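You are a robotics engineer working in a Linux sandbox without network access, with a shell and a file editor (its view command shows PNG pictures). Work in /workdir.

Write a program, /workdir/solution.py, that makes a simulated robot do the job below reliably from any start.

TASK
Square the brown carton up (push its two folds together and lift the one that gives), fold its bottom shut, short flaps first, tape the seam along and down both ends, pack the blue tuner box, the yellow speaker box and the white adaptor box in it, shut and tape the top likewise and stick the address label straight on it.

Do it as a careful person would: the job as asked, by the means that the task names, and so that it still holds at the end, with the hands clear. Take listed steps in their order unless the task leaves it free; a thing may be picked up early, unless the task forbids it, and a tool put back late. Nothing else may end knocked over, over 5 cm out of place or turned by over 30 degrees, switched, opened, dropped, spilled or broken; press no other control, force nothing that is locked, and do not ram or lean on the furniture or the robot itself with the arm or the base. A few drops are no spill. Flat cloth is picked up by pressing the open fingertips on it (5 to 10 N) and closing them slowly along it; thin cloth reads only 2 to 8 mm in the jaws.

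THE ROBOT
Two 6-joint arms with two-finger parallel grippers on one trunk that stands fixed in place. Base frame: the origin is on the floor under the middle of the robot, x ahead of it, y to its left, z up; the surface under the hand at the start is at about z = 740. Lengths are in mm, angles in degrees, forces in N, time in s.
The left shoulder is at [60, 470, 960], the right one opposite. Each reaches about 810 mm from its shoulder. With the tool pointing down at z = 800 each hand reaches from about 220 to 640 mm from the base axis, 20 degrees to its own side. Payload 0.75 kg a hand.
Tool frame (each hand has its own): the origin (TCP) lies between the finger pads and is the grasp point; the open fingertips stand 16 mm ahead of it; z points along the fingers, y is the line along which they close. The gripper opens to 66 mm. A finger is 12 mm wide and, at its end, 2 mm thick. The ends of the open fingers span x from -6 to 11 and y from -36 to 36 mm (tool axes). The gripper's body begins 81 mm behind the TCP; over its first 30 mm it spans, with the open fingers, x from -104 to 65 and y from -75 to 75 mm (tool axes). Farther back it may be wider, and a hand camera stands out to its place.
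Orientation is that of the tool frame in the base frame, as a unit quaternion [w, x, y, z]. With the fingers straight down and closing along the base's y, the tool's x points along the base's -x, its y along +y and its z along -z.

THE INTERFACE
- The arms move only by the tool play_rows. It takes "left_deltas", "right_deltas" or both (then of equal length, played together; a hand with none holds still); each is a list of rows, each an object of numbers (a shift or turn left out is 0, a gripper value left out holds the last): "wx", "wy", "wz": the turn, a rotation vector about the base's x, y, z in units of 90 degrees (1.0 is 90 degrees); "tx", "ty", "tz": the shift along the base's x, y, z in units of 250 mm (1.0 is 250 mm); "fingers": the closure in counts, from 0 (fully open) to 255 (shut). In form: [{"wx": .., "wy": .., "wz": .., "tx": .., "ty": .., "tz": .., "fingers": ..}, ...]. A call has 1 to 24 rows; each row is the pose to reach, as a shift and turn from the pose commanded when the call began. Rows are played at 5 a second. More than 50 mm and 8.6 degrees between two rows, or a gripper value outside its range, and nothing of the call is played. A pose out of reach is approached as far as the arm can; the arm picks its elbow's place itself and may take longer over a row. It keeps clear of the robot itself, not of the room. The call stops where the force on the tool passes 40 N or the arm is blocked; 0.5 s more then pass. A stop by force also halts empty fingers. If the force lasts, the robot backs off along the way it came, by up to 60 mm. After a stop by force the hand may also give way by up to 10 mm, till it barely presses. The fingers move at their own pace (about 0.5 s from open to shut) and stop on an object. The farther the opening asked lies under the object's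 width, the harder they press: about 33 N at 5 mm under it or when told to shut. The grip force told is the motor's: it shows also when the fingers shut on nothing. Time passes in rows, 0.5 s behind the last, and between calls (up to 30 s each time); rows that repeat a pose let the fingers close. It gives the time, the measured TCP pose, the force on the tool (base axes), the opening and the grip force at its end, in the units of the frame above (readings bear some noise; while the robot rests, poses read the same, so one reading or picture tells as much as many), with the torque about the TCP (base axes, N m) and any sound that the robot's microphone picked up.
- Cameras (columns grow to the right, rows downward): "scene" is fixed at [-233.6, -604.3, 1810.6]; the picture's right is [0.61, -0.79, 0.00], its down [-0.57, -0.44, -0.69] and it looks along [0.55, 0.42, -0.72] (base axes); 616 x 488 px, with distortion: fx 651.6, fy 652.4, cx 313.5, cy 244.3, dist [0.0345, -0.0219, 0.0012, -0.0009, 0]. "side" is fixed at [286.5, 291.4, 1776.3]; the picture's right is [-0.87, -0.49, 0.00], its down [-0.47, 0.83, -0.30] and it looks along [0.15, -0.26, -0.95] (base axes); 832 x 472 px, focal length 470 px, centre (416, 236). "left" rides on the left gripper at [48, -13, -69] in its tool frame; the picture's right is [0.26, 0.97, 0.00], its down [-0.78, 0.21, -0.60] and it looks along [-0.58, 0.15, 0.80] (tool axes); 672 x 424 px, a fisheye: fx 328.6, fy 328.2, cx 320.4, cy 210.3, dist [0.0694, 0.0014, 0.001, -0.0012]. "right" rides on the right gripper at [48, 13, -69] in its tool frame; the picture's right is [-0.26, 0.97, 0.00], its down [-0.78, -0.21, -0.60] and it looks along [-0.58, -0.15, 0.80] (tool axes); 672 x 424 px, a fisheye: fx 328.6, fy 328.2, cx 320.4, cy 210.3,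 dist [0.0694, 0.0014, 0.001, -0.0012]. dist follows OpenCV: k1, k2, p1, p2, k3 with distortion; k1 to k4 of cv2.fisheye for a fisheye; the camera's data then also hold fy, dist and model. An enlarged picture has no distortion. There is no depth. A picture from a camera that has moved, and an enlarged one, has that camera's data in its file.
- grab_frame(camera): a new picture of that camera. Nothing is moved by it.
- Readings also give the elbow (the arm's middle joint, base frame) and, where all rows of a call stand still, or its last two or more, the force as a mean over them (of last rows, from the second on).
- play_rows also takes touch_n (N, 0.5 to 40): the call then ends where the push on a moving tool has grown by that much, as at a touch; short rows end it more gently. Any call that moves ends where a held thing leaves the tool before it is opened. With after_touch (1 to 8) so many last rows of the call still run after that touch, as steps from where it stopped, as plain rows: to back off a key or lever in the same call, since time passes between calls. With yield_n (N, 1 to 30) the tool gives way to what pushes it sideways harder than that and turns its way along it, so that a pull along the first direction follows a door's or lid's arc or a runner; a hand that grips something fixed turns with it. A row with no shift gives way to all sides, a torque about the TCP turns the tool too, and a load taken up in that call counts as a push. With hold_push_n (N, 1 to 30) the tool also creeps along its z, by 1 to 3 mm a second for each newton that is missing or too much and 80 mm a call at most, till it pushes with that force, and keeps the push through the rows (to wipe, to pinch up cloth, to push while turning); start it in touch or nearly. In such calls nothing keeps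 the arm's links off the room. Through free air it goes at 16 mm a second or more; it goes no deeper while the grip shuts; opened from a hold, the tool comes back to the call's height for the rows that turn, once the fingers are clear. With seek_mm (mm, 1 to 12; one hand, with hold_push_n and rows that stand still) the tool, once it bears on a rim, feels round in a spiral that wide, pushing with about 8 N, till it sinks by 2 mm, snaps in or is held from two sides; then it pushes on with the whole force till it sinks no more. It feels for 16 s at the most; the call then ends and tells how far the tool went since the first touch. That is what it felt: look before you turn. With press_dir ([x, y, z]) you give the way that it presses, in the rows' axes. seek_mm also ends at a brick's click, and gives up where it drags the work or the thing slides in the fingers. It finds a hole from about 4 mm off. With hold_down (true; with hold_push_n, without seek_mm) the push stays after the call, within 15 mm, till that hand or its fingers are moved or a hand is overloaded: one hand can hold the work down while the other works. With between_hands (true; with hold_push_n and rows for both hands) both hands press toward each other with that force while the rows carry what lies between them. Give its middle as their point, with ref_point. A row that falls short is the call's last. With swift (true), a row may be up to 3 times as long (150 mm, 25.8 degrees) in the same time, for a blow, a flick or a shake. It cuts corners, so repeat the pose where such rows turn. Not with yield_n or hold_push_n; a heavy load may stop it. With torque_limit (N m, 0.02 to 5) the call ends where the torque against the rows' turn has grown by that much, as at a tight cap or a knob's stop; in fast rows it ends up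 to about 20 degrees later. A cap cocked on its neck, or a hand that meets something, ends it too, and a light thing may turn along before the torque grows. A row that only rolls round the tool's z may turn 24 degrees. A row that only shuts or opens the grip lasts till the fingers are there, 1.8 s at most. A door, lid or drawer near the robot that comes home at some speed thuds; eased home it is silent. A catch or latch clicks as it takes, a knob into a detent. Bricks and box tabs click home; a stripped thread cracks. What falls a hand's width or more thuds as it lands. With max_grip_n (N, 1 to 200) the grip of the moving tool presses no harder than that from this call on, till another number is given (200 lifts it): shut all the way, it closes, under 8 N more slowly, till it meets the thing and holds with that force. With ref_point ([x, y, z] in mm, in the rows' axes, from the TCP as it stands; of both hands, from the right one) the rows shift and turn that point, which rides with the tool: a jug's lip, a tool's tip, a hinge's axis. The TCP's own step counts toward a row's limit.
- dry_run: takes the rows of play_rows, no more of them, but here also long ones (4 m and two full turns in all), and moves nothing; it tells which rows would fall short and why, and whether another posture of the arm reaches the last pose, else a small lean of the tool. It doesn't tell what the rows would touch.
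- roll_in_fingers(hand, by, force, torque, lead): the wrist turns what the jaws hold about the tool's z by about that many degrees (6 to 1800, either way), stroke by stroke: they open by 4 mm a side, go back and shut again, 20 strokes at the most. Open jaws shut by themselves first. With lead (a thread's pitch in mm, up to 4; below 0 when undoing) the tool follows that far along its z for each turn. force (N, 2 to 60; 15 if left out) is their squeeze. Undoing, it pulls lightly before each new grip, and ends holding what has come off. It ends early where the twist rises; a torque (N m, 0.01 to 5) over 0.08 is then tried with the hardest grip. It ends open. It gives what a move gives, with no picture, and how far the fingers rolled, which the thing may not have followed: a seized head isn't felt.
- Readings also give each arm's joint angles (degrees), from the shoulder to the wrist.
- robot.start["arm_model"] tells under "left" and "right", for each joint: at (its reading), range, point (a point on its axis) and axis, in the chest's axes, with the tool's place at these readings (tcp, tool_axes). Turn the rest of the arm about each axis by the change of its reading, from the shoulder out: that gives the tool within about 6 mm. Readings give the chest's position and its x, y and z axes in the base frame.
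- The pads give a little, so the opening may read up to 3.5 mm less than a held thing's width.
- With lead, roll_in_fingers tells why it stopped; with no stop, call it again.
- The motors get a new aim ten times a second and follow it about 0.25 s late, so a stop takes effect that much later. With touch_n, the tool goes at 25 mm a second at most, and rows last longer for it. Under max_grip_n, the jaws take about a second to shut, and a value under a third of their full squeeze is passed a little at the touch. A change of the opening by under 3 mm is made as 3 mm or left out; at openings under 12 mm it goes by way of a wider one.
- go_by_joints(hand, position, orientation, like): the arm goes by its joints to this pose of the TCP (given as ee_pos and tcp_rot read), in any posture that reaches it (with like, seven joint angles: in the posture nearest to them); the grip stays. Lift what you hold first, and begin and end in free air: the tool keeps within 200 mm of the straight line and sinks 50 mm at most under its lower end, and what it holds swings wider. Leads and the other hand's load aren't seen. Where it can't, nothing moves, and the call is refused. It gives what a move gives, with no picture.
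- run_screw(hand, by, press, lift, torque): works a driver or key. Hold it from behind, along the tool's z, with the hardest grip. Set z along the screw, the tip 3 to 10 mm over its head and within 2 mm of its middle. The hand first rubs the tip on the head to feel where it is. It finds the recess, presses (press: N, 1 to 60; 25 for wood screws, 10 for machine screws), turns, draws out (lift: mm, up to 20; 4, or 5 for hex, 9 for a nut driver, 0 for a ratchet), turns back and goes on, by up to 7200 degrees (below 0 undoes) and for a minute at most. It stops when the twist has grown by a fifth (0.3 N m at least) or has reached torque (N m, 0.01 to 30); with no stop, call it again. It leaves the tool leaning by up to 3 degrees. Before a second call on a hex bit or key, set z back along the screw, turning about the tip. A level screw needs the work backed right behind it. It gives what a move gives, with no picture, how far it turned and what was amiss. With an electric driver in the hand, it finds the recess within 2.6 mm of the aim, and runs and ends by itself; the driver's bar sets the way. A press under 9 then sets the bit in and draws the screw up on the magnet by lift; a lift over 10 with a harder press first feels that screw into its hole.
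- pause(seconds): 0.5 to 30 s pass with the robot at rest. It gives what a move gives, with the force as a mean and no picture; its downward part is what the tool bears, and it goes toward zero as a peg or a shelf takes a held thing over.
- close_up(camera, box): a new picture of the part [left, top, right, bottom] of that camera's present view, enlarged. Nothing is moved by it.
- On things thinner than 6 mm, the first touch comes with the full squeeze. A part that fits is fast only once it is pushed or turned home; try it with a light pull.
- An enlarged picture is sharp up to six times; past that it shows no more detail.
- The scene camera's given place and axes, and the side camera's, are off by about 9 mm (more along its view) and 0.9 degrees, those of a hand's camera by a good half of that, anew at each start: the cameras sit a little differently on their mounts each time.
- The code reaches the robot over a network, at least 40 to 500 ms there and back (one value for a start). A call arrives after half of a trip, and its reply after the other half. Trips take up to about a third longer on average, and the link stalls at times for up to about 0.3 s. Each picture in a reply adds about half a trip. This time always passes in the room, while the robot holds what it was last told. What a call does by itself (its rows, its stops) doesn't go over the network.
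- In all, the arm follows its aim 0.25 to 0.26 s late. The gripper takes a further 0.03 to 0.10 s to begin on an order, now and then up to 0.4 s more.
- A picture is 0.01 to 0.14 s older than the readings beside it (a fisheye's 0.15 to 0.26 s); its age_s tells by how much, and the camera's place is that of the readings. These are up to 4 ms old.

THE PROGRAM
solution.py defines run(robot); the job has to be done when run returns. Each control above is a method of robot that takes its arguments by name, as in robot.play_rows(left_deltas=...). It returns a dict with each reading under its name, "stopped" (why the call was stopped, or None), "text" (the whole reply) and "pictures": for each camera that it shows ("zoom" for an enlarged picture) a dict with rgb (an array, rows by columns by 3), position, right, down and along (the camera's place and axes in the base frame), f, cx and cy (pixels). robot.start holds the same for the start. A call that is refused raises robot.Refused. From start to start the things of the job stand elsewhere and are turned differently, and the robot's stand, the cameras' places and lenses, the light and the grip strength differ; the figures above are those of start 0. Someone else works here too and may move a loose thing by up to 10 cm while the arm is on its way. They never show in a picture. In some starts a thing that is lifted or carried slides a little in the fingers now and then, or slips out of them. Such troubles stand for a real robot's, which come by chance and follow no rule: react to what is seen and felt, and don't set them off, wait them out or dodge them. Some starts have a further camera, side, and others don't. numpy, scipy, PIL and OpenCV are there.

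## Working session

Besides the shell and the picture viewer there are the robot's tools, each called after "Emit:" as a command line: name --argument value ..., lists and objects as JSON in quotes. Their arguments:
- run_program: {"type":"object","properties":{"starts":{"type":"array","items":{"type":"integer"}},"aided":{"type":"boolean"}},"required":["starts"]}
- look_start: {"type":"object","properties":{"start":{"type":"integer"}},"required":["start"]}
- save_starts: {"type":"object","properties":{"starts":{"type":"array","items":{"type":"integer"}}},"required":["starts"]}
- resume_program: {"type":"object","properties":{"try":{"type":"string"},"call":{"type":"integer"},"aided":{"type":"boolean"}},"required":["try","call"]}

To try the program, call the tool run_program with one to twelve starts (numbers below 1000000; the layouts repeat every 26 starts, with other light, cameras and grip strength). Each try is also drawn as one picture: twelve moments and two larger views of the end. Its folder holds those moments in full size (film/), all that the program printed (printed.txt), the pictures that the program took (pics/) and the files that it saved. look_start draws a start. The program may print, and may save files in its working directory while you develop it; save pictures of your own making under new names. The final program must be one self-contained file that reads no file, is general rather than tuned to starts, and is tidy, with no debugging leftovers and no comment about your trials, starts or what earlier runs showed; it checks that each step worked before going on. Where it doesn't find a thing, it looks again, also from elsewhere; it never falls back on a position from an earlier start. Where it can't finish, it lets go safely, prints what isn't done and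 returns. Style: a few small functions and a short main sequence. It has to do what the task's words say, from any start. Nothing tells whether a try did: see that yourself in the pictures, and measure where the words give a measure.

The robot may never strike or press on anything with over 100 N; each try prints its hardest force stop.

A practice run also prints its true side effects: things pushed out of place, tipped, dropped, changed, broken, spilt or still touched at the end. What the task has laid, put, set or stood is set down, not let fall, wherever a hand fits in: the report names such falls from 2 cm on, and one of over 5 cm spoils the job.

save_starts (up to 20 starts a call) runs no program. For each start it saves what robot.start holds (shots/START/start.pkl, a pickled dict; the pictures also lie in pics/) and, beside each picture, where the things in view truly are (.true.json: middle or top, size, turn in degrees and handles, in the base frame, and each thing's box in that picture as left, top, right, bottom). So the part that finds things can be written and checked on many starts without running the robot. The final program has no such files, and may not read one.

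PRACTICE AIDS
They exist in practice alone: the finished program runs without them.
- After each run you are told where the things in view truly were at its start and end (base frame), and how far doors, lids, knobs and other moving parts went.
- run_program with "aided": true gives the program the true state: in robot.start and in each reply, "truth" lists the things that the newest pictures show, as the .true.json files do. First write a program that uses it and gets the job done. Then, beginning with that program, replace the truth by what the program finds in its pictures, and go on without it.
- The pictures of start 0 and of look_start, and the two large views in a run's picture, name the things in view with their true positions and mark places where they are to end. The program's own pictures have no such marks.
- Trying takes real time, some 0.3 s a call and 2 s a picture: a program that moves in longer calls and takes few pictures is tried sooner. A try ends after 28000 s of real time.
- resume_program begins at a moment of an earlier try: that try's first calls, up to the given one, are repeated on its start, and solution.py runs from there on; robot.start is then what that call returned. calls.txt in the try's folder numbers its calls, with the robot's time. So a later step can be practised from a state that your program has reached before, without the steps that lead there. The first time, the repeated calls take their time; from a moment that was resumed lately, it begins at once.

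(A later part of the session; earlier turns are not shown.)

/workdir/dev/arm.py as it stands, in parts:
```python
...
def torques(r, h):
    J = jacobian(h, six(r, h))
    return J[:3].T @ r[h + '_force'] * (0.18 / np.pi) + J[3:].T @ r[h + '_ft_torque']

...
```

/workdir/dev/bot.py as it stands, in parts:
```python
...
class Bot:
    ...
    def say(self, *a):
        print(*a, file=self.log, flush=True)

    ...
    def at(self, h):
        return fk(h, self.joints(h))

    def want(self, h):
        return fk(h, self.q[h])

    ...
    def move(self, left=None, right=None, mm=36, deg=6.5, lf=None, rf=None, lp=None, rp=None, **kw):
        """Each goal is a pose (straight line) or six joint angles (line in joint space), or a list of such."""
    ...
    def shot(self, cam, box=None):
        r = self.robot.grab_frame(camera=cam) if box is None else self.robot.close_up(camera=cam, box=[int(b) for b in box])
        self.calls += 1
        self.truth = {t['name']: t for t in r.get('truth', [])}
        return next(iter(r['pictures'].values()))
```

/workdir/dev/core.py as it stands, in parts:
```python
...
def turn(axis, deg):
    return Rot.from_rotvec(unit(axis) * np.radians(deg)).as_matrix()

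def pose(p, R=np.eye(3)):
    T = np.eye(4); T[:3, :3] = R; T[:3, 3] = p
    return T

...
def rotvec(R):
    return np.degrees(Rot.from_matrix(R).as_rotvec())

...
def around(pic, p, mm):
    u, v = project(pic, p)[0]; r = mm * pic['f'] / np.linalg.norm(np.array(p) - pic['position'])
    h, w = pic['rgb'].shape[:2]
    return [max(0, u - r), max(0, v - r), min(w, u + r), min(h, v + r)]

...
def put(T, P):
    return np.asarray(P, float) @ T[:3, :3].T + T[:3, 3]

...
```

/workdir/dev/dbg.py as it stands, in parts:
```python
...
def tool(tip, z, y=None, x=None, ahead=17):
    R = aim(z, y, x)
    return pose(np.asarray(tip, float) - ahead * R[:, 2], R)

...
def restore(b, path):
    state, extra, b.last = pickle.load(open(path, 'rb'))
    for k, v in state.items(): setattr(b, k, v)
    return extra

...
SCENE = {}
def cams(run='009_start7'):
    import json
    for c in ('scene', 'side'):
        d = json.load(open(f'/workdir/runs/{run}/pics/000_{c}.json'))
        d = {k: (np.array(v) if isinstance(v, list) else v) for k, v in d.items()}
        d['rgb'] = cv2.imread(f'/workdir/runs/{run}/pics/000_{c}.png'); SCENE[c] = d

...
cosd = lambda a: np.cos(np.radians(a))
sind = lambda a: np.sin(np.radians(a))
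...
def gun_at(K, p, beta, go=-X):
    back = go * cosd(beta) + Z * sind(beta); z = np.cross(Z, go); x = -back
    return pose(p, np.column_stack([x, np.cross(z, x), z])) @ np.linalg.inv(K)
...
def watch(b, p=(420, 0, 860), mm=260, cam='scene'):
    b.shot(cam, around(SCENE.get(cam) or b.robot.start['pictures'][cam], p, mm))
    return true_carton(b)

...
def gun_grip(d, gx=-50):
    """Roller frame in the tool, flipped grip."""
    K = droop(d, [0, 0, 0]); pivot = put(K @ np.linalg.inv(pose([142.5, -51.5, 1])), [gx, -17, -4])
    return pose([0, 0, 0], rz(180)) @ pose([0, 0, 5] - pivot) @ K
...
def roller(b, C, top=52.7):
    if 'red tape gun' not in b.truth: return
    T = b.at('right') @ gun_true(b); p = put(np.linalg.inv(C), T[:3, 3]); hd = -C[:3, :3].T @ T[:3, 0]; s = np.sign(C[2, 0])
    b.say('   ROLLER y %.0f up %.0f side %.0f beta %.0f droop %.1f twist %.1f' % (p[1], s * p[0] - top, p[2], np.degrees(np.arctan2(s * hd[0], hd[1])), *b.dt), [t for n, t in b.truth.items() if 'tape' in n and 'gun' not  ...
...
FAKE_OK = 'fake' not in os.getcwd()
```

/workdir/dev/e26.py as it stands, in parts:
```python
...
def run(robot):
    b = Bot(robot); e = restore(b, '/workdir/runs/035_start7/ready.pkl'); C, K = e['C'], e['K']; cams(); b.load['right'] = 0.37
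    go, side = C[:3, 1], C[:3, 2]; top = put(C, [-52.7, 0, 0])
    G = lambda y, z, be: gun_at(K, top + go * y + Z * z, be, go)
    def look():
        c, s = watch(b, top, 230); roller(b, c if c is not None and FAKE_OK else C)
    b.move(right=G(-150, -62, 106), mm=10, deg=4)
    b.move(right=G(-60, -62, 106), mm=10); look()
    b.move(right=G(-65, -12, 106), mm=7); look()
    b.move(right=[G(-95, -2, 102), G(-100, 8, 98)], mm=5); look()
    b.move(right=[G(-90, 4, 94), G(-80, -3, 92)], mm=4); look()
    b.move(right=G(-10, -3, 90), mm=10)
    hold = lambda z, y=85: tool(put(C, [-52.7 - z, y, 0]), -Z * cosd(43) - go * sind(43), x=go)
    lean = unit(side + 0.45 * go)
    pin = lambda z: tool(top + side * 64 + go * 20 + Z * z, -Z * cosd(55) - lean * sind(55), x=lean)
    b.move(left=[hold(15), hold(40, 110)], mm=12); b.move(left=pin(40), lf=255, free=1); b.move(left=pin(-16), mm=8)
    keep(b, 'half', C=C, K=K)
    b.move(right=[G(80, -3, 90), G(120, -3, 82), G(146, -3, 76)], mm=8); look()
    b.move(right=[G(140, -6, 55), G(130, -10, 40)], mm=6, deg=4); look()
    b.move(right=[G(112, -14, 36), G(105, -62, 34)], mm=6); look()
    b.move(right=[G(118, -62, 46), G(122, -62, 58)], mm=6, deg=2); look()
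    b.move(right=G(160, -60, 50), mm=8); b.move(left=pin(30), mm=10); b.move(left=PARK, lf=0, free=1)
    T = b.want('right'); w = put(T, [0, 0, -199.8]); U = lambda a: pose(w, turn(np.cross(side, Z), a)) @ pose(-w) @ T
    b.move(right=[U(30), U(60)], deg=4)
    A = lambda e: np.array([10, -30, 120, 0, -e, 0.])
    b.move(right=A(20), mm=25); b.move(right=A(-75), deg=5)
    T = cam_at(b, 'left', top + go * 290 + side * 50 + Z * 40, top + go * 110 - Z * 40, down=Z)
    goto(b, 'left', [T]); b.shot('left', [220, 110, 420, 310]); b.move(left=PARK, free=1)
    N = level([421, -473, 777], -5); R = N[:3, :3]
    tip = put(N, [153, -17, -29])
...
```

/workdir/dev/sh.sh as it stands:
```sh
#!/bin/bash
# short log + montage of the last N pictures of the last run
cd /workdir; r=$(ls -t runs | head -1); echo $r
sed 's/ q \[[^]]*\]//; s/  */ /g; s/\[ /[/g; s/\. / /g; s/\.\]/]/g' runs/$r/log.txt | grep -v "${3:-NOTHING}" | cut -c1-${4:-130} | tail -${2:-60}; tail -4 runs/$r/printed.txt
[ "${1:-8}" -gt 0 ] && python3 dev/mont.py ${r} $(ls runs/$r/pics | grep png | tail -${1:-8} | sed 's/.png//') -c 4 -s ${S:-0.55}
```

View /tmp/m.png

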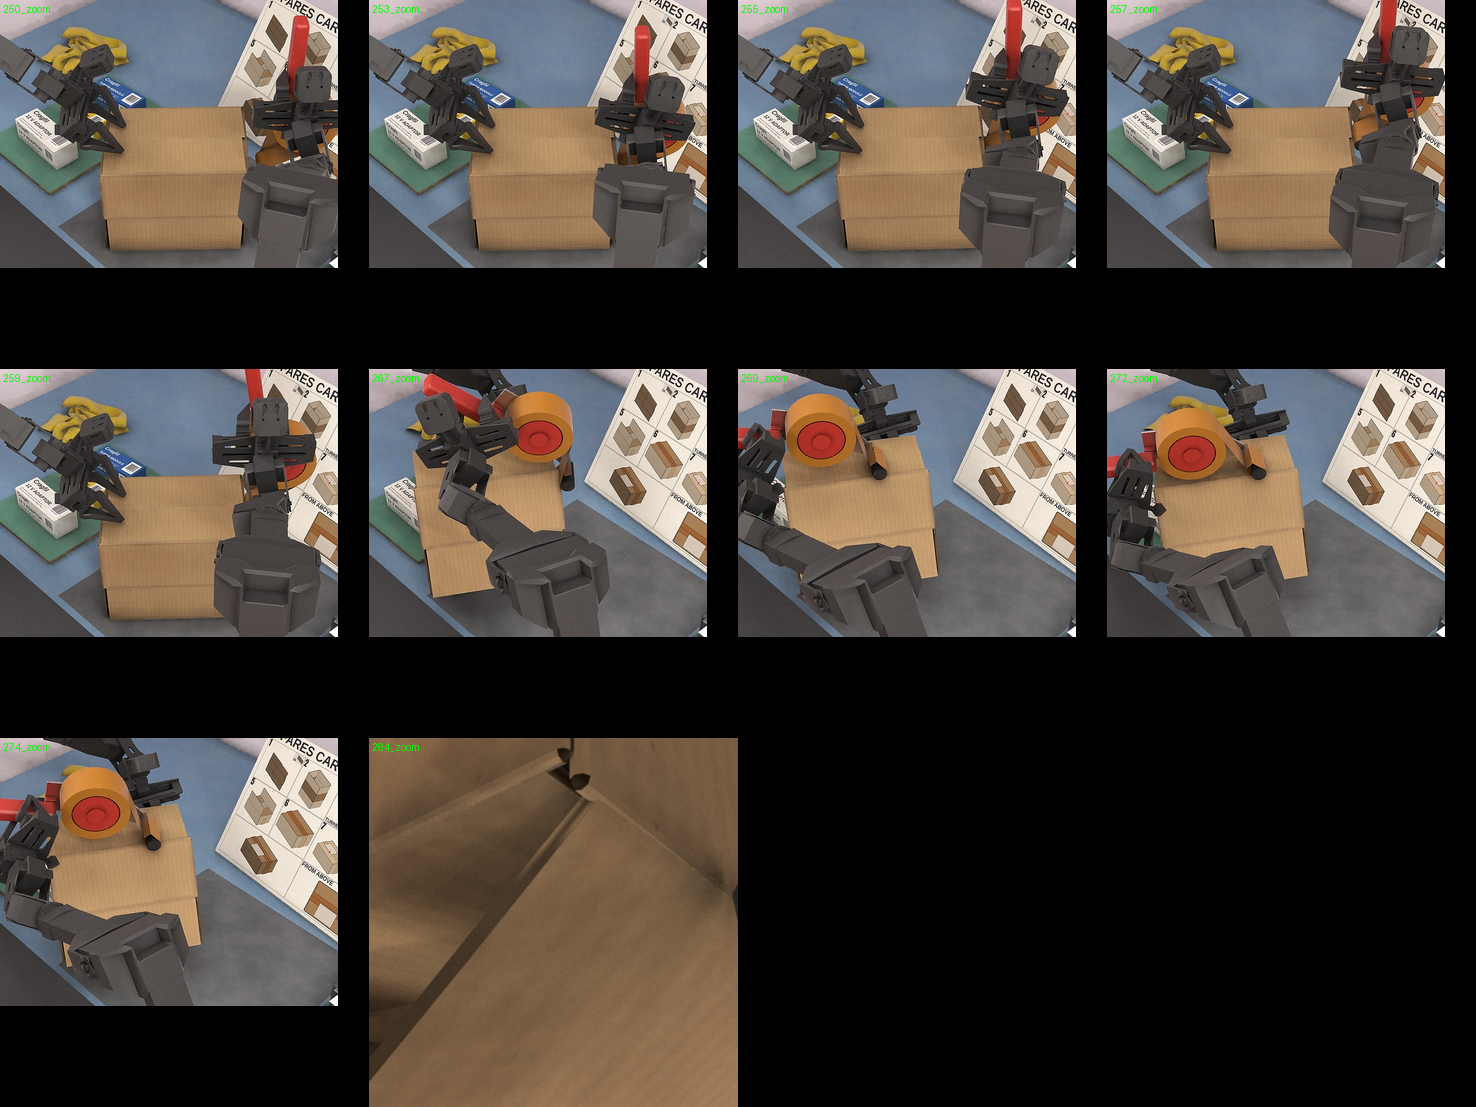

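```bash
cd /workdir/dev; cat > /tmp/r.py <<'E'
import pickle, numpy as np
np.set_printoptions(precision=2, suppress=True, linewidth=200)
R = pickle.load(open('/workdir/runs/039_start7/rec.pkl','rb'))
for h, q, c, t in R[:14]:
    if c is not None: print(h[0], c - q, t / 1000 if abs(t).max() > 100 else t)
E
python3 /tmp/r.py
```

```text
r [-0.46  0.19 -1.18 -1.3  -0.26  1.7 ] [ 0.98 -0.55  2.21 -0.55 -0.32  0.04]
r [ 1.33 -2.78  0.33 -0.18 -0.19  3.53] [-4.49  6.14  1.12  0.37  2.48 -0.97]
r [ 0.58 -2.95 -0.64 -0.79  0.05  3.65] [-1.88  6.64  4.62 -0.45  2.13 -0.71]
r [ 0.34 -3.32 -0.1  -0.54 -0.1   1.26] [-0.93  6.76  5.11 -0.37  2.06 -0.11]
r [ 1.23 -2.01  0.52  0.2  -0.04  2.8 ] [-3.32  4.23  1.31 -0.03  1.61 -0.74]
r [ 2.49 -2.55 -0.03  0.71 -0.01  5.2 ] [-6.59  6.43  3.19  0.12  1.69 -1.57]
l [ 0.39 -1.48 -0.34 -0.82  0.39  0.88] [ 0.7   0.65 -2.57 -0.16 -1.64 -0.01]
l [-0.1   0.13 -1.1   0.06  0.09  0.1 ] [ 2.59 -0.34  3.11 -0.6   2.73  0.01]
l [-0.3   1.79  0.48 -1.01 -1.07 -0.33] [ 0.34 -9.45 -5.31  2.58  1.54 -0.03]
r [ 3.8   0.21 -0.88  2.05  0.37  6.  ] [-10.4   -1.46   2.76   0.66  -2.33  -2.1 ]
r [ 5.11 -0.02 -0.94  1.51  0.1   5.69] [-12.85  -0.3    4.08   1.3   -2.59  -2.  ]
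r [ 0.56  0.93 -1.04  1.7  -1.03  2.4 ] [-1.99 -1.93  1.18 -0.01 -1.38 -0.71]
r [ 0.    1.9   0.03  3.43 -0.94  9.47] [ 0.05 -0.45 -0.21 -0.5  -0.07 -0.65]
r [-3.61 -4.44  5.75 -0.9   0.75 26.39] [ 0.04 -0.4  -0.1  -0.3  -0.05 -0.41]
```

```bash
cd /workdir/dev
sed -i 's/STIFF = .*/STIFF = np.array([135, 320, 330, 140, 300, 20])/' bot.py
python3 - <<'E'
s = open('e26.py').read()
i, j = s.index("    G = lambda y, z, be"), s.index("    hold = lambda")
s = s[:i] + '''    def G(y, z, be, tw=0):
        T = gun_at(K, top + go * y + Z * z, be, go); return pose(T[:3, 3], turn(side, tw) @ T[:3, :3])
    def look():
        c, s = watch(b, top, 230); roller(b, c if c is not None and FAKE_OK else C)
    b.tip['right'] = K[:3, 3]
    b.move(right=G(-150, -62, 94), mm=10, deg=4)
    b.move(right=[G(-138, -62, 94, 3)], rp=4 * go, mm=6); b.move(right=[G(-138, -62, 94, 20)], rp=6.5 * go, deg=4); look()
    b.move(right=[G(-138, -50, 94, 12), G(-138, -10, 92, 10)], rp=4.5 * go + 2 * Z, mm=7); look()
    b.move(right=[G(-138, 2, 91, 6), G(-134, 12, 90, 4), G(-126, 21, 90, 2)], rp=2 * go + 2 * Z, mm=4); look()
    b.move(right=[G(-119, 18, 90), G(-114, 12.5, 90)], rp=2 * go - 3 * Z, mm=4); b.move(right=[G(-95, 12.5, 90)], rp=2 * go - 9 * Z, mm=5); look()
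    b.move(right=G(-10, 12.5, 90), mm=10); look()
    if np.linalg.norm(b.at('right')[:2, 3] - b.want('right')[:2, 3]) > 12: return
''' + s[j:]
i, j = s.index("    b.move(right=[G(80, -3, 90)"), s.index("    b.move(right=G(160, -60, 50)")
s = s[:i] + '''    b.move(right=[G(90, 12.5, 90), G(115, 12.5, 86)], mm=8); look()
    b.move(right=[G(128, 9, 82), G(136, 0, 76)], rp=3 * go - 5 * Z, mm=4); look()
    b.move(right=[G(135, -5, 55), G(133, -10, 40)], rp=-1 * go - 3 * Z, mm=6, deg=4); look()
    b.move(right=[G(132, -14, 38, -2)], rp=-4 * go - 3 * Z, mm=2); b.move(right=G(132, -62, 38, -4), mm=6); look()
    b.move(right=[G(132, -62, 48, -2), G(134, -62, 58, 0)], mm=6, deg=2); look()
    b.move(right=G(138, -62, 56), rp=0 * Z, mm=2)
''' + s[j:]
open('e26.py', 'w').write(s)
E
./mk.sh core.py arm.py see.py bot.py steps.py dbg.py e26.py; python3 fake.py 2>&1 | grep '#\|Err\|ik\|flip' | sed 's/\. / /g; s/  */ /g' | head -8 | cut -c1-160; python3 fake.py 2>&1 | tail -1 | cut -c1-100
python3 - <<'E'
import sys; sys.path.insert(0,'/workdir'); from solution import *
K=gun_grip(-8); go=Y; side=X
a=gun_at(K,[0,0,0],90,go); c=gun_at(K,[0,0,0],100,go); print(rotvec(c[:3,:3]@a[:3,:3].T))
E
```

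```text
 #199 n=2 r q [ 29 23 105 -25 -48 23.] low 239 tip 239 feeder 177 | 203
 #200 n=3 r q [ 30 22 106 -22 -48 24.] low 238 tip 238 feeder 177 | 190
 #201 n=5 r q [ 31 22 106 -18 -46 38.] low 237 tip 237 feeder 177 | 185
 #203 n=8 r q [ 32 16 103 -23 -39 32.] low 243 tip 243 feeder 182 | 183
 #205 n=12 r q [ 33 13 101 -24 -34 24.] low 294 tip 294 feeder 234 | 173
 #207 n=4 r q [ 35 13 103 -21 -35 19.] low 318 tip 318 feeder 264 | 160
 #208 n=4 r q [ 38 12 104 -17 -35 15.] low 318 tip 318 feeder 265 | 143
 #210 n=9 r q [ 50 12 105 5 -34 -5.] low 318 tip 318 feeder 273 | 74
   TRUE mid [412.  -2. 876.] x [  -0.    0. -100.] y [-73.  68.   0.] wall 88.0  b:89 95 90 100 t:1 
[10.  0. -0.]
```

Emit:
resume_program --try "035_start7" --call 198 --aided true

```text
start 7: the program ran to its end; ended at 547 s after 74 calls; force stops 0; side effects: none; picture: runs/040_start7/film.png
truly, at the start (base frame, mm): brown carton middle [391.0, 70.0, 742.0], turned -90.0 degrees; blue tuner box middle [547.0, 318.0, 768.0], turned -86.0 degrees; brown carton inside top [346.0, 70.0, 829.0], turned -90.0 degrees; yellow speaker box middle [452.0, 317.0, 766.0], turned -89.0 degrees; white adaptor box middle [352.0, 316.0, 772.0], turned -92.0 degrees; address label middle [513.0, -354.0, 823.0], turned -95.0 degrees; brown carton back wall middle [391.0, -100.0, 752.0], turned to 178.0 degrees (shut 90.0, open 0.0); brown carton back bottom flap middle [298.0, -100.0, 752.0], turned to 0.1 degrees (shut 90.0, open 0.0); brown carton right wall middle [392.0, -135.0, 745.0], turned to 2.0 degrees (shut 90.0, open 0.0); brown carton right bottom flap middle [302.0, -136.0, 745.0], turned to -0.1 degrees (shut 90.0, open 0.0); brown carton back top flap middle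 [485.0, -99.0, 752.0], turned to 0.1 degrees (shut 90.0, open 0.0); order board middle [442.0, 317.0, 744.0], turned -89.0 degrees; brown carton right top flap middle [482.0, -135.0, 745.0], turned to -0.1 degrees (shut 90.0, open 0.0); brown carton front bottom flap middle [297.0, 69.0, 742.0], turned to -0.0 degrees (shut 90.0, open 0.0); brown carton left wall middle [390.0, 105.0, 749.0], turned to 2.0 degrees (shut 90.0, open 0.0); brown carton left bottom flap middle [300.0, 105.0, 749.0], turned to 0.1 degrees (shut 90.0, open 0.0)
truly, at the end (base frame, mm): brown carton middle [264.0, -35.0, 876.0], turned -60.0 degrees; blue tuner box middle [547.0, 318.0, 768.0], turned -86.0 degrees; brown carton inside top [340.0, 8.0, 921.0], turned -60.0 degrees; yellow speaker box middle [452.0, 317.0, 766.0], turned -89.0 degrees; white adaptor box middle [352.0, 316.0, 772.0], turned -92.0 degrees; address label middle [514.0, -354.0, 823.0], turned -95.0 degrees; brown carton right wall middle [401.0, -100.0, 876.0], turned to 88.1 degrees (shut 90.0, open 0.0); brown carton right bottom flap middle [381.0, -63.0, 916.0], turned to 99.3 degrees (shut 90.0, open 0.0); brown carton left bottom flap middle [301.0, 74.0, 919.0], turned to 95.1 degrees (shut 90.0, open 0.0); brown carton left wall middle [281.0, 112.0, 876.0], turned to 88.1 degrees (shut 90.0, open 0.0); brown carton back wall middle [418.0, 46.0, 876.0], turned to 91.9 degrees (shut 90.0, open 0.0); brown carton back bottom flap middle [380.0, 25.0, 927.0], turned to 90.5 degrees (shut 90.0, open 0.0); brown carton front bottom flap middle [302.0, -14.0, 927.0], turned to 90.3 degrees (shut 90.0, open 0.0); brown carton right top flap middle [402.0, -101.0, 787.0], turned to -1.3 degrees (shut 90.0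, open 0.0); brown carton left top flap middle [281.0, 112.0, 787.0], turned to -0.9 degrees (shut 90.0, open 0.0); order board middle [442.0, 317.0, 744.0], turned -89.0 degrees
truly, parts that move: brown carton back wall turns from 90 (shut) to 0 (open) degrees: 178 at the start, 91.9 to 178 on the way, 91.9 at the end; brown carton back bottom flap turns from 90 (shut) to 0 (open) degrees: 0.1 at the start, 0.1 to 90.5 on the way, 90.5 at the end; brown carton right wall turns from 90 (shut) to 0 (open) degrees: 2 at the start, 2 to 88.1 on the way, 88.1 at the end; brown carton right bottom flap turns from 90 (shut) to 0 (open) degrees: -0.1 at the start, -0.1 to 99.6 on the way, 99.3 at the end; brown carton back top flap turns from 90 (shut) to 0 (open) degrees: 0.1 at the start, 0.1 to 0.1 on the way, 0.1 at the end; brown carton right top flap turns from 90 (shut) to 0 (open) degrees: -0.1 at the start, -1.3 to -0.1 on the way, -1.3 at the end; brown carton front bottom flap turns from 90 (shut) to 0 (open) degrees: -0 at the start, -0 to 90.4 on the way, 90.3 at the end; brown carton left wall turns from 90 (shut) to 0 (open) degrees: 2 at the start, 2 to 88.1 on the way, 88.1 at the end
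```

```bash
cd /workdir/dev; S=0.5 ./sh.sh 24 100 'TRUE mid .4.. -*. 87' 140 | cut -c1-150
```

```text
040_start7
 #199 t=388 r [553 -130 1058] err [-1.7 0.8 2.3] [-0.1 -0.2 0.1] F [-8 -4 -0] gap 21.7 
 #200 t=390 r [547 -121 1058] err [1.3 1.2 1.8] [0.1 -0.6 -0.1] F [14 4 -9] gap 22.1 
 #201 t=392 r [546 -120 1059] err [0.1 2.5 2.9] [-0.9 -1.6 -0.4] F [14 1 -10] gap 27.0 
 ROLLER y -138 up -65 side 6 beta 94 droop -6.3 twist -19.0 
 #203 t=395 r [539 -110 1110] err [-2.2 7.9 0.4] [1.3 1.1 0.5] F [1 -2 -12] gap 25.2 
 ROLLER y -137 up -16 side 8 beta 90 droop -6.2 twist -13.4 
 #205 t=399 r [527 -101 1144] err [-0 4.1 2.4] [1.7 0.5 0.6] F [1 -0 -12] gap 21.7 
 ROLLER y -114 up 16 side 11 beta 93 droop -5.5 twist -0.7 
 #207 t=401 r [518 -93 1140] err [-0.1 3.9 6.6] [1.9 0.2 0.3] F [5 3 4] gap 21.7 ['heard: rip']
 #208 t=403 r [503 -82 1140] err [-1.8 2.5 6.7] [1.1 -0.4 0.5] F [9 5 2] gap 21.7 ['heard: rip']
 ROLLER y -92 up 11 side 7 beta 90 droop -5.8 twist -0.2 
 #210 t=406 r [441 -26 1139] err [-1 0.8 5.8] [0.9 -0.2 0.4] F [2 1 2] gap 21.7 ['heard: rip, rip']
 ROLLER y -8 up 11 side 5 beta 91 droop -6.0 twist 0.2 
 #212 t=409 l [320 82 981] err [-0.3 -0.6 -0.2] [0 -0 -0.5] F [5 -9 -2] gap 65.7 
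 #213 t=412 l [442 77 980] err [-0.9 3.3 1.6] [0 -0.3 0.4] F [-11 6 -0] gap 0.0 
 #214 t=415 l [448 69 943] err [4.9 -4.6 20.4] [-2.2 -1.1 0.1] F [4 -2 15] gap 0.0 
KEEP half call 214
 #215 t=419 r [334 73 1131] err [-6.5 5.5 -3.6] [0.8 0.9 0.9] F [-4 -5 -3] gap 21.8 ['heard: rip, rip, rip']
 ROLLER y 132 up 0 side -11 beta 89 droop -9.3 twist 1.5 
 #217 t=424 r [295 110 1115] err [-5.3 5.9 -8 ] [0.4 1.6 1.5] F [-2 -12 -3] gap 21.8 
 ROLLER y 148 up -16 side -11 beta 78 droop -8.9 twist 1.0 
 #219 t=430 r [221 180 1063] err [-0.5 1.7 -3.9] [0.4 2.1 1.3] F [-0 -13 -3] gap 21.8 
 ROLLER y 133 up -27 side -7 beta 43 droop -8.5 twist 0.9 
 #221 t=432 r [221 181 1055] err [2.5 0.6 -3.5] [0.3 1.7 1 ] F [-4 -9 -2] gap 22.6 
 #222 t=435 r [222 180 1007] err [3.5 -0.7 -3.2] [0.1 1.4 0.8] F [-2 5 1] gap 23.4 
 ROLLER y 133 up -83 side -8 beta 43 droop -8.2 twist 7.7 
 #224 t=439 r [255 145 1053] err [-4 1.8 6.5] [0 -0.8 1.2] F [-3 18 -3] gap 23.4 
 ROLLER y 158 up -71 side -9 beta 65 droop -9.5 twist 8.0 
 #226 t=442 r [251 150 1047] err [-0.4 0.1 3.3] [0.3 -0.2 0.7] F [-3 -13 -3] gap 23.4 
 #227 t=444 r [221 177 1037] err [-0.8 -0.8 0.7] [-0 0.1 1 ] F [-1 -14 -2] gap 23.4 
 #228 t=446 l [444 72 965] err [1.3 -1.5 -4.3] [-0.2 0.3 -0.5] F [-1 -0 -5] gap 0.0 
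 #229 t=451 l [366 468 1096] err [2.2 -1.7 0.1] [-0.6 -0.1 -0.8] F [8 -1 4] gap 65.7 
 #230 t=455 r [143 97 1201] err [0.4 4.6 3 ] [-0.8 -0.8 0.3] F [-1 -13 -2] gap 22.2 ['heard: snap']
 #231 t=461 r [470 -250 1336] err [6.8 4.5 3.1] [-0.1 -0.7 0.4] F [11 7 -2] gap 22.2 
 #232 t=463 r [451 -401 1322] err [7.6 1 3.9] [-0.3 -0.5 0.1] F [11 2 0] gap 22.0 
 #233 t=468 r [310 -427 1061] err [0.8 -1.4 4.3] [-0.1 -0.3 0.4] F [2 -1 -9] gap 21.8 
 #234 t=472 l [271 170 937] err [-1.2 1.4 3 ] [-0.5 -0.1 0.9] F [1 0 4] gap 65.7 
 #236 t=476 l [365 470 1088] err [1.2 0.2 -7.8] [0.1 0.8 -0.6] F [2 -2 -6] gap 65.7 
 #237 t=482 r [449 -489 1048] err [-1 -0 9.1] [0.5 2 0.6] F [-10 1 -9] gap 21.7 
 #238 t=483 r [455 -493 1044] err [-0.6 -0.2 8.6] [-0 1.9 0.5] F [-12 1 -10] gap 21.7 
 #239 t=485 r [454 -494 946] err [-1.4 -0.8 0.7] [0.1 0.2 0.5] F [1 1 1] gap 21.7 
 #240 t=491 r [378 -485 804] err [2.6 0.8 3.2] [-0.1 -1 0.2] F [3 -0 3] gap 21.8 
 #241 t=492 r [374 -485 778] err [3.8 0.7 4.5] [-0.1 -0.9 0.2] F [4 -0 3] gap 21.8 
 #242 t=494 r [372 -485 776] err [2.2 0.8 3.1] [-0 -0.8 -0.4] F [3 -0 4] gap 50.7 
 #243 t=497 r [372 -484 972] err [2.2 1.6 -1 ] [0.1 -0.2 -0.1] F [0 0 -6] gap 50.7 
 #244 t=501 r [509 -180 939] err [4.1 -1.3 2.8] [-0.5 -0.5 -0.2] F [-12 -5 -1] gap 50.7 
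KEEP laid call 246
 #247 t=506 l [279 116 964] err [-0.4 -1.6 6.5] [-0.7 -0.7 0.1] F [1 -1 5] gap 65.7 
 #247 t=506 r [536 -123 954] err [-2.9 2.6 -0.1] [-0.1 -0.1 -0.1] F [-20 -9 -3] gap 0.0 
 #248 t=508 l [286 111 868] err [-1.3 -0.1 1.1] [-0 0.2 -0.1] F [1 -3 5] gap 65.7 
 #248 t=508 r [533 -120 866] err [0.9 -0.6 1.2] [0.1 0.2 -0.1] F [4 1 3] gap 0.0 
 #249 t=509 l [298 102 866] err [-0.2 0.5 -1.1] [0.2 0.2 0.2] F [-6 8 0] gap 65.7 
 #249 t=509 r [521 -109 862] err [0.2 0.4 -2.6] [-0.3 0.1 -0.1] F [18 9 -4] gap 0.0 
 #250 t=511 l [309 91 866] err [-0.1 0.1 -1.4] [-0 0 -0.1] F [-4 9 1] gap 65.7 
 #250 t=511 r [509 -99 865] err [-0.1 -0.1 0.2] [0.1 -0.1 0.3] F [18 9 -4] gap 0.0 
 #251 t=513 l [312 90 868] err [2.6 -0.8 0.4] [-0.1 0.1 0.1] F [-8 11 1] gap 65.7 
 #251 t=513 r [504 -94 865] err [-5.8 5.3 0.6] [0.1 0.4 0.3] F [2 -4 -4] gap 0.0 
 #253 t=515 l [317 101 900] err [0.1 -0.5 -5.1] [0.4 0.3 0 ] F [-4 2 -8] gap 65.7 
 #253 t=515 r [495 -97 901] err [-6.3 7.3 -0.5] [-0.2 0.7 0.8] F [19 4 -2] gap 0.0 
 #255 t=518 l [373 142 940] err [-2.6 -5.5 1.4] [-0.4 -0.3 -0.6] F [-7 6 -1] gap 65.7 
 #255 t=518 r [437 -113 937] err [-6.3 10.4 1.7] [0.7 0.5 1.1] F [12 6 -3] gap 0.0 
 TRUE mid [378 6 876] x [-0 -0 -100] y [-32 95 -0] wall 88.1 b:90 95 90 99 t:1 -1 - -1 res 0.6
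 #257 t=521 l [405 156 937] err [-4.9 -6 0.1] [0.1 -0.4 -0.9] F [-9 4 2] gap 65.7 
 #257 t=521 r [406 -114 943] err [-4.4 7.3 2.8] [0.9 0.2 0.7] F [12 4 -2] gap 0.0 
 TRUE mid [374 8 876] x [-0 0 -100] y [-29 96 0] wall 88.1 b:90 95 90 99 t:1 -1 - -1 res 0.6
 #259 t=525 l [409 155 932] err [-3.5 -6.6 0.4] [0.1 -0.9 -1 ] F [-6 2 3] gap 65.7 
 #259 t=525 r [405 -115 943] err [-4.8 6.9 2.6] [0.9 0.3 0.6] F [10 4 -4] gap 0.0 
 TRUE mid [372 7 876] x [-0 -0 -100] y [-30 95 -0] wall 88.1 b:90 95 90 99 t:1 -1 - -1 res 0.6
 #261 t=528 l [404 155 927] err [-4.2 -6.1 -3.3] [0.1 -0.4 -1.3] F [8 -2 -7] gap 65.7 
 #261 t=528 r [405 -115 943] err [-5.2 6.7 2.9] [0.9 0.3 0.6] F [7 3 -4] gap 0.0 
 TRUE mid [358 4 876] x [0 -0 -100] y [-40 92 -0] wall 88.1 b:90 95 90 99 t:1 -1 - -1 res 0.6
 #263 t=532 l [401 155 931] err [-5.2 -6.9 -3.4] [-0.2 -0.1 -1.4] F [6 -2 -7] gap 65.7 
 #263 t=532 r [404 -115 943] err [-5.5 6.6 3.3] [1 0.3 0.5] F [5 3 -3] gap 0.0 
 TRUE mid [346 0 876] x [-0 0 -100] y [-47 88 0] wall 88.1 b:90 95 90 99 t:1 -1 - -1 res 0.6
 #265 t=536 l [405 154 940] err [-5.3 -7 0.2] [-0.5 -0.7 -0.8] F [-9 4 0] gap 65.7 
 #265 t=536 r [404 -115 944] err [-5.8 7.2 4.1] [1 0.2 0.6] F [5 2 -3] gap 0.0 
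 TRUE mid [344 0 876] x [0 -0 -100] y [-48 88 -0] wall 88.1 b:90 95 90 99 t:1 -1 - -1 res 0.7
 #267 t=539 l [405 153 829] err [-4.7 -6.9 0.5] [-0.6 -0.4 -1 ] F [-7 5 3] gap 65.7 
 #267 t=539 r [405 -115 831] err [-5.2 7.2 4.5] [0.5 0.1 0.5] F [-4 -3 3] gap 0.0 
 TRUE mid [341 6 876] x [0 -0 -100] y [-49 87 -0] wall 88.1 b:90 95 90 99 t:1 -1 - -1 res 0.6
 #269 t=542 l [411 159 827] err [0.5 -1.6 -1.7] [-0.3 -0.5 -0.3] F [-8 3 3] gap 65.7 
 #269 t=542 r [410 -120 829] err [-0.1 1.5 2.1] [0.5 -0.3 -0 ] F [-2 -0 3] gap 0.0 
 #270 t=544 l [412 184 824] err [1.5 -0.9 -4.3] [-0.1 -0.1 -0.1] F [8 -5 -7] gap 65.7 
 #270 t=544 r [410 -146 826] err [-0.2 0.5 -1 ] [-0.1 0.3 -0.2] F [9 5 -7] gap 0.0 
 #271 t=546 l [410 205 972] err [-0 -0.1 -6.2] [-0.1 0 -0 ] F [-1 -1 -6] gap 65.7 
 #271 t=546 r [408 -166 975] err [-2 0.4 -1.3] [-0 0.3 -0.1] F [-1 0 -6] gap 0.0 
 TRUE mid [341 6 876] x [0 0 -100] y [-49 87 -0] wall 88.1 b:90 95 90 99 t:- -1 - -1 res 0.6
KEEP upright call 272
/workdir/runs/040_start7 24 (1344, 2016)
```

```bash
cd /workdir; ls runs/040_start7/pics | grep png | tr '\n' ' '; python3 dev/mont.py 040_start7 $(ls runs/040_start7/pics | grep png | tail -17 | head -9 | sed 's/.png//') -c 5 -s 0.5
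```

```text
250_zoom.png 254_zoom.png 256_zoom.png 258_zoom.png 261_zoom.png 263_zoom.png 269_zoom.png 271_zoom.png 273_zoom.png 277_zoom.png 279_zoom.png 290_zoom.png 301_zoom.png 302_zoom.png 309_zoom.png 311_zoom.png 313_zoom.png 315_zoom.png 317_zoom.png 319_zoom.png 321_zoom.png 324_zoom.png 326_zoom.png 330_zoom.png /workdir/runs/040_start7 9 (1680, 672)
```

View /tmp/m.png

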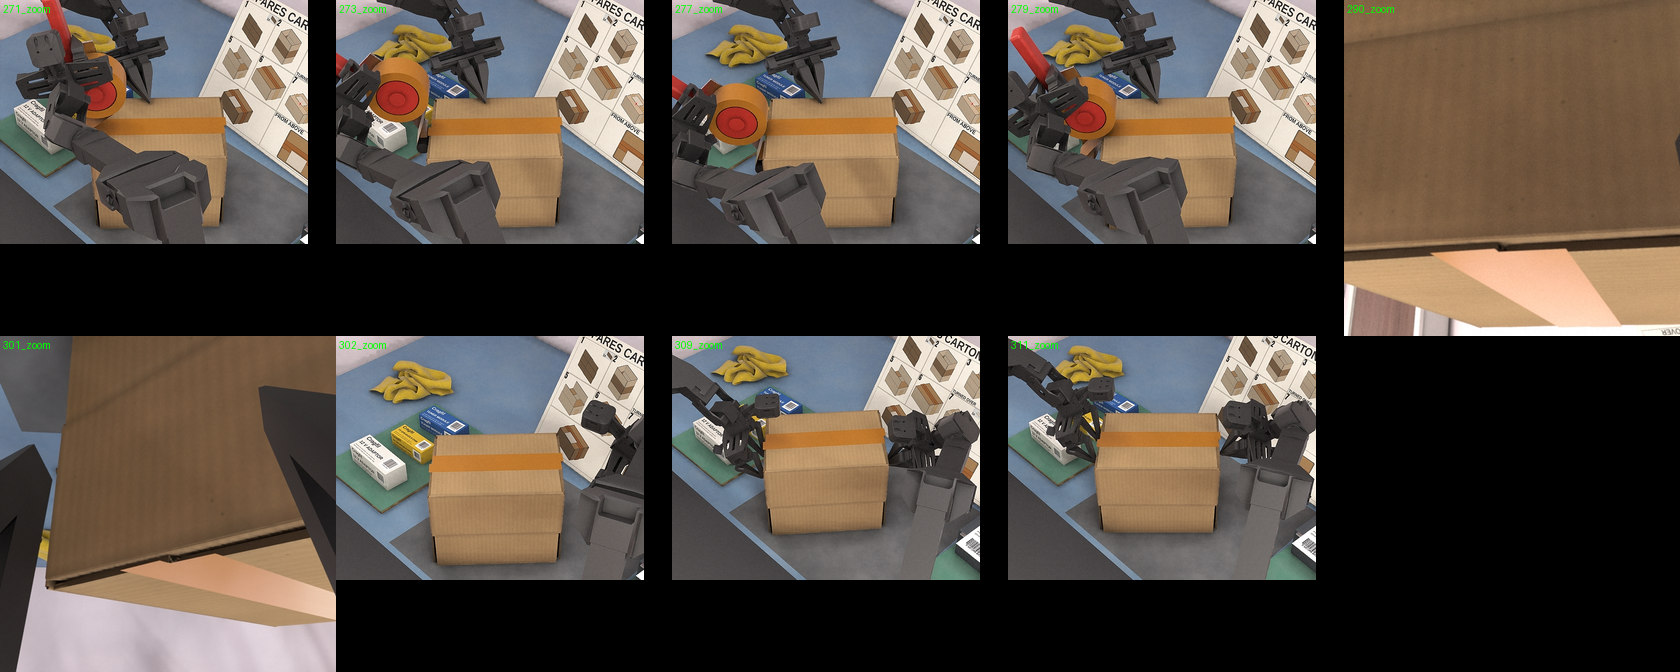

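```bash
cd /workdir; cat > /tmp/r.py <<'E'
import pickle, sys, numpy as np
np.set_printoptions(precision=2, suppress=True, linewidth=200)
R = pickle.load(open('/workdir/runs/%s/rec.pkl' % sys.argv[1],'rb'))
for i in eval(sys.argv[2]):
    h, q, c, t = R[i]
    if c is not None: print(i, h[0], (c - q)[[0, 5]], t)
E
python3 /tmp/r.py 040_start7 '[0,1,2,3,4,5,6,7,11,12,13,14,15,16]'; for r in 030 031 032; do echo $r; sed 's/ q \[[^]]*\]//; s/  */ /g; s/\[ /[/g; s/\. / /g; s/\.\]/]/g' runs/${r}_start7/log.txt | grep -v 'TRUE\|GUN\| l \[' | cut -c1-125 | head -16; done
```

```text
0 r [-0.21  0.33] [ 0.64 -0.49  1.65 -0.43 -0.17 -0.  ]
1 r [1.03 2.73] [-3.22  6.55  1.49  0.15  2.37 -0.64]
2 r [1.34 5.48] [-4.55  6.44  1.62  0.15  2.34 -1.14]
3 r [0.25 1.73] [-1.01  6.86  5.16 -0.45  2.09 -0.15]
4 r [ 0.31 -0.15] [-0.41  7.2   5.52 -0.35  2.08  0.16]
5 r [ 0.17 -0.1 ] [-0.89 -0.82 -1.96  0.51 -0.04  0.17]
6 r [ 0.39 -0.53] [-1.36  1.04 -1.68  0.5   0.3   0.13]
7 r [ 0.59 -0.77] [-0.45 -0.42 -0.94  0.19 -0.21  0.13]
11 r [-0.14 -1.21] [ 0.67  0.14  1.32  0.53 -0.07  0.46]
12 r [ 0.52 -0.97] [-1.24  0.22  2.75  0.97 -0.18  0.25]
13 r [ 0.19 -2.19] [-1.48  0.23  2.45  1.23 -0.61  0.5 ]
14 r [-0.28 -3.07] [ 1.01  0.21  1.66  1.04 -0.21  0.81]
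15 r [-0.26 -2.36] [ 2.22 -0.4  -1.28 -0.01  0.61  0.79]
16 r [-1.15 -1.46] [ 5.09  3.72 -0.87 -0.81  2.43  0.55]
030
 #230 t=432 r [371 44 1126] err [2.1 -4.8 11.3] [1.9 -0.1 -0.4] F [-4 -10 2] gap 21.8 ['heard: rip']
 ROLLER y 107 up 10 side -5 beta 97 droop -9.8 twist 1.2 
 #232 t=435 r [333 83 1123] err [0.9 -0.6 -2.6] [-0.1 0.4 -0.3] F [-4 -12 -4] gap 21.8 
 ROLLER y 130 up -1 side -5 beta 86 droop -8.8 twist 0.5 
 #234 t=439 r [286 127 1118] err [1.7 -0.5 -2.7] [-0.1 0.4 -0.2] F [-2 -14 -5] gap 21.7 
 ROLLER y 144 up -4 side -6 beta 71 droop -8.9 twist 1.2 
KEEP edge call 235
 #236 t=443 r [253 154 1085] err [0.5 -2.8 -1.2] [0.6 0.9 0 ] F [-0 -10 -2] gap 21.7 
 ROLLER y 144 up -26 side -5 beta 58 droop -8.3 twist 1.4 
 #239 t=446 r [253 156 1066] err [1 -1.4 1.4] [0.5 0.6 -0.2] F [0 2 -1] gap 21.7 
 ROLLER y 141 up -42 side -5 beta 56 droop -8.8 twist 0.5 
 #241 t=448 r [252 157 1046] err [0.2 -1 1.4] [0.5 0.6 -0.2] F [0 3 1] gap 21.7 
 ROLLER y 141 up -62 side -5 beta 56 droop -8.8 twist 0.5 
KEEP down call 243
 #244 t=451 r [274 139 1046] err [0.6 1.3 -10.8] [-0.6 0.4 -0.2] F [2 14 -8] gap 21.7 
 ROLLER y 161 up -73 side -4 beta 66 droop -8.4 twist 1.2 
031
 #229 t=428 r [362 53 1130] err [1.9 -3.8 12 ] [1.6 -0.4 -0.4] F [-2 -10 1] gap 21.8 ['heard: rip, rip']
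 ROLLER y 104 up 11 side -3 beta 93 droop -9.5 twist 1.9 
 #231 t=431 r [314 99 1134] err [2.9 -4 11.2] [0.7 -1.2 -0.6] F [-2 -11 0] gap 21.7 
 ROLLER y 109 up 10 side -1 beta 75 droop -8.9 twist 0.2 
 #233 t=435 r [268 140 1122] err [0.4 -3 10.3] [0.7 -1 -0.3] F [-2 -11 1] gap 21.7 
 ROLLER y 131 up -0 side -7 beta 61 droop -9.9 twist 0.8 
 #235 t=438 r [249 159 1079] err [-0.1 -1.4 -1.3] [0.2 0.7 -0.1] F [-1 -13 -3] gap 21.7 
 ROLLER y 133 up -22 side -7 beta 53 droop -9.2 twist -0.2 
 #238 t=441 r [246 159 1068] err [-3.4 -0.8 10.5] [0.9 -0.6 0.4] F [-1 4 5] gap 21.7 ['heard: snap']
 ROLLER y 134 up -32 side -5 beta 50 droop -9.2 twist 0.1 
 #240 t=444 r [244 157 1063] err [-9.5 1.1 26.2] [1.4 -2.5 0.9] F [-3 6 11] gap 21.7 ['heard: rip, snap']
 ROLLER y 133 up -33 side -4 beta 49 droop -10.3 twist -0.6 
KEEP down call 242
 #243 t=446 r [243 164 1040] err [0.5 -2.5 -2.1] [0.4 0.6 -0.1] F [-1 -14 -2] gap 21.7 
 ROLLER y 146 up -58 side -8 beta 51 droop -9.8 twist 0.1 
 #245 t=448 r [229 178 1043] err [1.7 -2.2 0.7] [0.5 0.5 0.1] F [-1 -14 -2] gap 21.7 
032
 #243 t=449 r [169 232 1042] err [0.3 -2.4 -0 ] [0.3 0.3 0.1] F [2 -17 -2] gap 21.7 
 ROLLER y 225 up -56 side -9 beta 50 droop -10.4 twist -0.4 
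 #245 t=451 r [187 225 1010] err [-50.1 53.9 -170.4] [-14.9 -9.7 0.4] F [2 -10 -2] gap 21.7 stopped in row 5 (right hand): th
time: 451.3
left_ee_pos: [285.3, 328.4, 936.1]
left_tcp_rot: [0.129, 0.201, 0.872, -0.427]
left_force: [-3.1, 0.4, -0.1]
left_ft_torque: [0.06, -0.14, 0.14]
left_finger_gap: 65.7
left_grip_force: 0.0
left_joint angles: [-4.7, -11.1, 0.0, 145.4, 61.2, 65.7, -68.1]
left_elbow: [61.0, 469.9, 1266.2]
right_ee_pos: [176.7, 222.8, 1016.2]
right_tcp_rot: [0.724, -0.481, 0.488, 0.081]
right_force: [1.7, -9.5, -2.3]
right_ft_torque: [0.05, 0.17, 0.24]
```

```bash
cd /workdir/dev
cat > e27.py <<'E'
def run(robot):
    b = Bot(robot); e = restore(b, '/workdir/runs/035_start7/ready.pkl'); C, K = e['C'], e['K']; cams(); b.load['right'] = 0.37
    go, side = C[:3, 1], C[:3, 2]; top = put(C, [-52.7, 0, 0])
    def G(y, z, be, tw=0):
        T = gun_at(K, top + go * y + Z * z, be, go); return pose(T[:3, 3], turn(side, tw) @ T[:3, :3])
    def look():
        b.shot('scene', around(SCENE['scene'], top, 200)); roller(b, C); t = torques(b.last, 'right'); b.say('   waist %.1f q6 %.2f' % (t[0], t[5]))
    hold = lambda z, y=85: tool(put(C, [-52.7 - z, y, 0]), -Z * cosd(43) - go * sind(43), x=go)
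    b.tip['right'] = K[:3, 3]
    b.move(left=hold(-30), right=G(-150, -72, 100), mm=10, deg=4)
    z = -72
    for tw, F in ((2, 4), (8, 4.5), (14, 5), (19, 6), (23, 7), (27, 8), (30, 9.5), (32, 11)):
        b.move(right=[G(-138, z, 100, tw)], rp=F * go, mm=2, deg=2); z += 6; look()
    for tw, F in ((30, 6), (28, 4), (24, 3)):
        b.move(right=[G(-138, z, 100, tw)], rp=F * go, mm=2, deg=2); z += 6; look()
    watch(b)
E
./mk.sh core.py arm.py see.py bot.py steps.py dbg.py e27.py; python3 fake.py 2>&1 | grep '#\|Err\|ik' | sed 's/\. / /g; s/  */ /g' | tail -2 | cut -c1-160
```

```text
 #218 n=4 r q [ 29 18 103 -21 -39 57.] low 274 tip 274 feeder 201 | 216
 #220 n=4 r q [ 29 17 102 -23 -38 54.] low 281 tip 281 feeder 208 | 215
```

Emit:
resume_program --try "035_start7" --call 198 --aided true

```text
start 7: the program ran to its end; ended at 416 s after 24 calls; force stops 0; side effects: spares gun is still touched; spares carton back bottom is still touched; spares carton front bottom is still touched; picture: runs/041_start7/film.png
truly, at the start (base frame, mm): brown carton middle [391.0, 70.0, 742.0], turned -90.0 degrees; blue tuner box middle [547.0, 318.0, 768.0], turned -86.0 degrees; brown carton inside top [346.0, 70.0, 829.0], turned -90.0 degrees; yellow speaker box middle [452.0, 317.0, 766.0], turned -89.0 degrees; white adaptor box middle [352.0, 316.0, 772.0], turned -92.0 degrees; address label middle [513.0, -354.0, 823.0], turned -95.0 degrees; brown carton back wall middle [391.0, -100.0, 752.0], turned to 178.0 degrees (shut 90.0, open 0.0); brown carton back bottom flap middle [298.0, -100.0, 752.0], turned to 0.1 degrees (shut 90.0, open 0.0); brown carton right wall middle [392.0, -135.0, 745.0], turned to 2.0 degrees (shut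 90.0, open 0.0); brown carton right bottom flap middle [302.0, -136.0, 745.0], turned to -0.1 degrees (shut 90.0, open 0.0); brown carton back top flap middle [485.0, -99.0, 752.0], turned to 0.1 degrees (shut 90.0, open 0.0); order board middle [442.0, 317.0, 744.0], turned -89.0 degrees; brown carton right top flap middle [482.0, -135.0, 745.0], turned to -0.1 degrees (shut 90.0, open 0.0); brown carton front bottom flap middle [297.0, 69.0, 742.0], turned to -0.0 degrees (shut 90.0, open 0.0); brown carton left wall middle [390.0, 105.0, 749.0], turned to 2.0 degrees (shut 90.0, open 0.0); brown carton left bottom flap middle [300.0, 105.0, 749.0], turned to 0.1 degrees (shut 90.0, open 0.0)
truly, at the end (base frame, mm): brown carton middle [335.0, -46.0, 876.0], turned -43.0 degrees; blue tuner box middle [547.0, 318.0, 768.0], turned -86.0 degrees; brown carton inside top [394.0, 17.0, 921.0], turned -43.0 degrees; yellow speaker box middle [452.0, 317.0, 766.0], turned -89.0 degrees; white adaptor box middle [352.0, 316.0, 772.0], turned -92.0 degrees; address label middle [513.0, -354.0, 823.0], turned -95.0 degrees; brown carton left bottom flap middle [337.0, 68.0, 919.0], turned to 95.3 degrees (shut 90.0, open 0.0); brown carton front bottom flap middle [364.0, -15.0, 931.0], turned to 84.2 degrees (shut 90.0, open 0.0); red tape gun middle [569.0, -146.0, 1012.0], turned 134.0 degrees; brown carton back bottom flap middle [428.0, 45.0, 930.0], turned to 86.0 degrees (shut 90.0, open 0.0); brown carton left wall middle [307.0, 98.0, 876.0], turned to 87.7 degrees (shut 90.0, open 0.0); brown carton back wall middle [457.0, 77.0, 876.0], turned to 92.3 degrees (shut 90.0, open 0.0); brown carton right bottom flap middle [455.0, -37.0, 916.0], turned to 99.2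 degrees (shut 90.0, open 0.0); brown carton left top flap middle [306.0, 98.0, 787.0], turned to -0.9 degrees (shut 90.0, open 0.0); brown carton front top flap middle [335.0, -46.0, 783.0], turned to 0.7 degrees (shut 90.0, open 0.0); brown carton right wall middle [486.0, -67.0, 876.0], turned to 87.7 degrees (shut 90.0, open 0.0)
truly, parts that move: brown carton back wall turns from 90 (shut) to 0 (open) degrees: 178 at the start, 91.7 to 178 on the way, 92.3 at the end; brown carton back bottom flap turns from 90 (shut) to 0 (open) degrees: 0.1 at the start, 0.1 to 90.6 on the way, 86 at the end; brown carton right wall turns from 90 (shut) to 0 (open) degrees: 2 at the start, 2 to 88.3 on the way, 87.7 at the end; brown carton right bottom flap turns from 90 (shut) to 0 (open) degrees: -0.1 at the start, -0.1 to 100.1 on the way, 99.2 at the end; brown carton back top flap turns from 90 (shut) to 0 (open) degrees: 0.1 at the start, 0.1 to 0.1 on the way, 0.1 at the end; brown carton right top flap turns from 90 (shut) to 0 (open) degrees: -0.1 at the start, -0.1 to -0.1 on the way, -0.1 at the end; brown carton front bottom flap turns from 90 (shut) to 0 (open) degrees: -0 at the start, -0 to 90.4 on the way, 84.2 at the end; brown carton left wall turns from 90 (shut) to 0 (open) degrees: 2 at the start, 2 to 88.3 on the way, 87.7 at the end
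```

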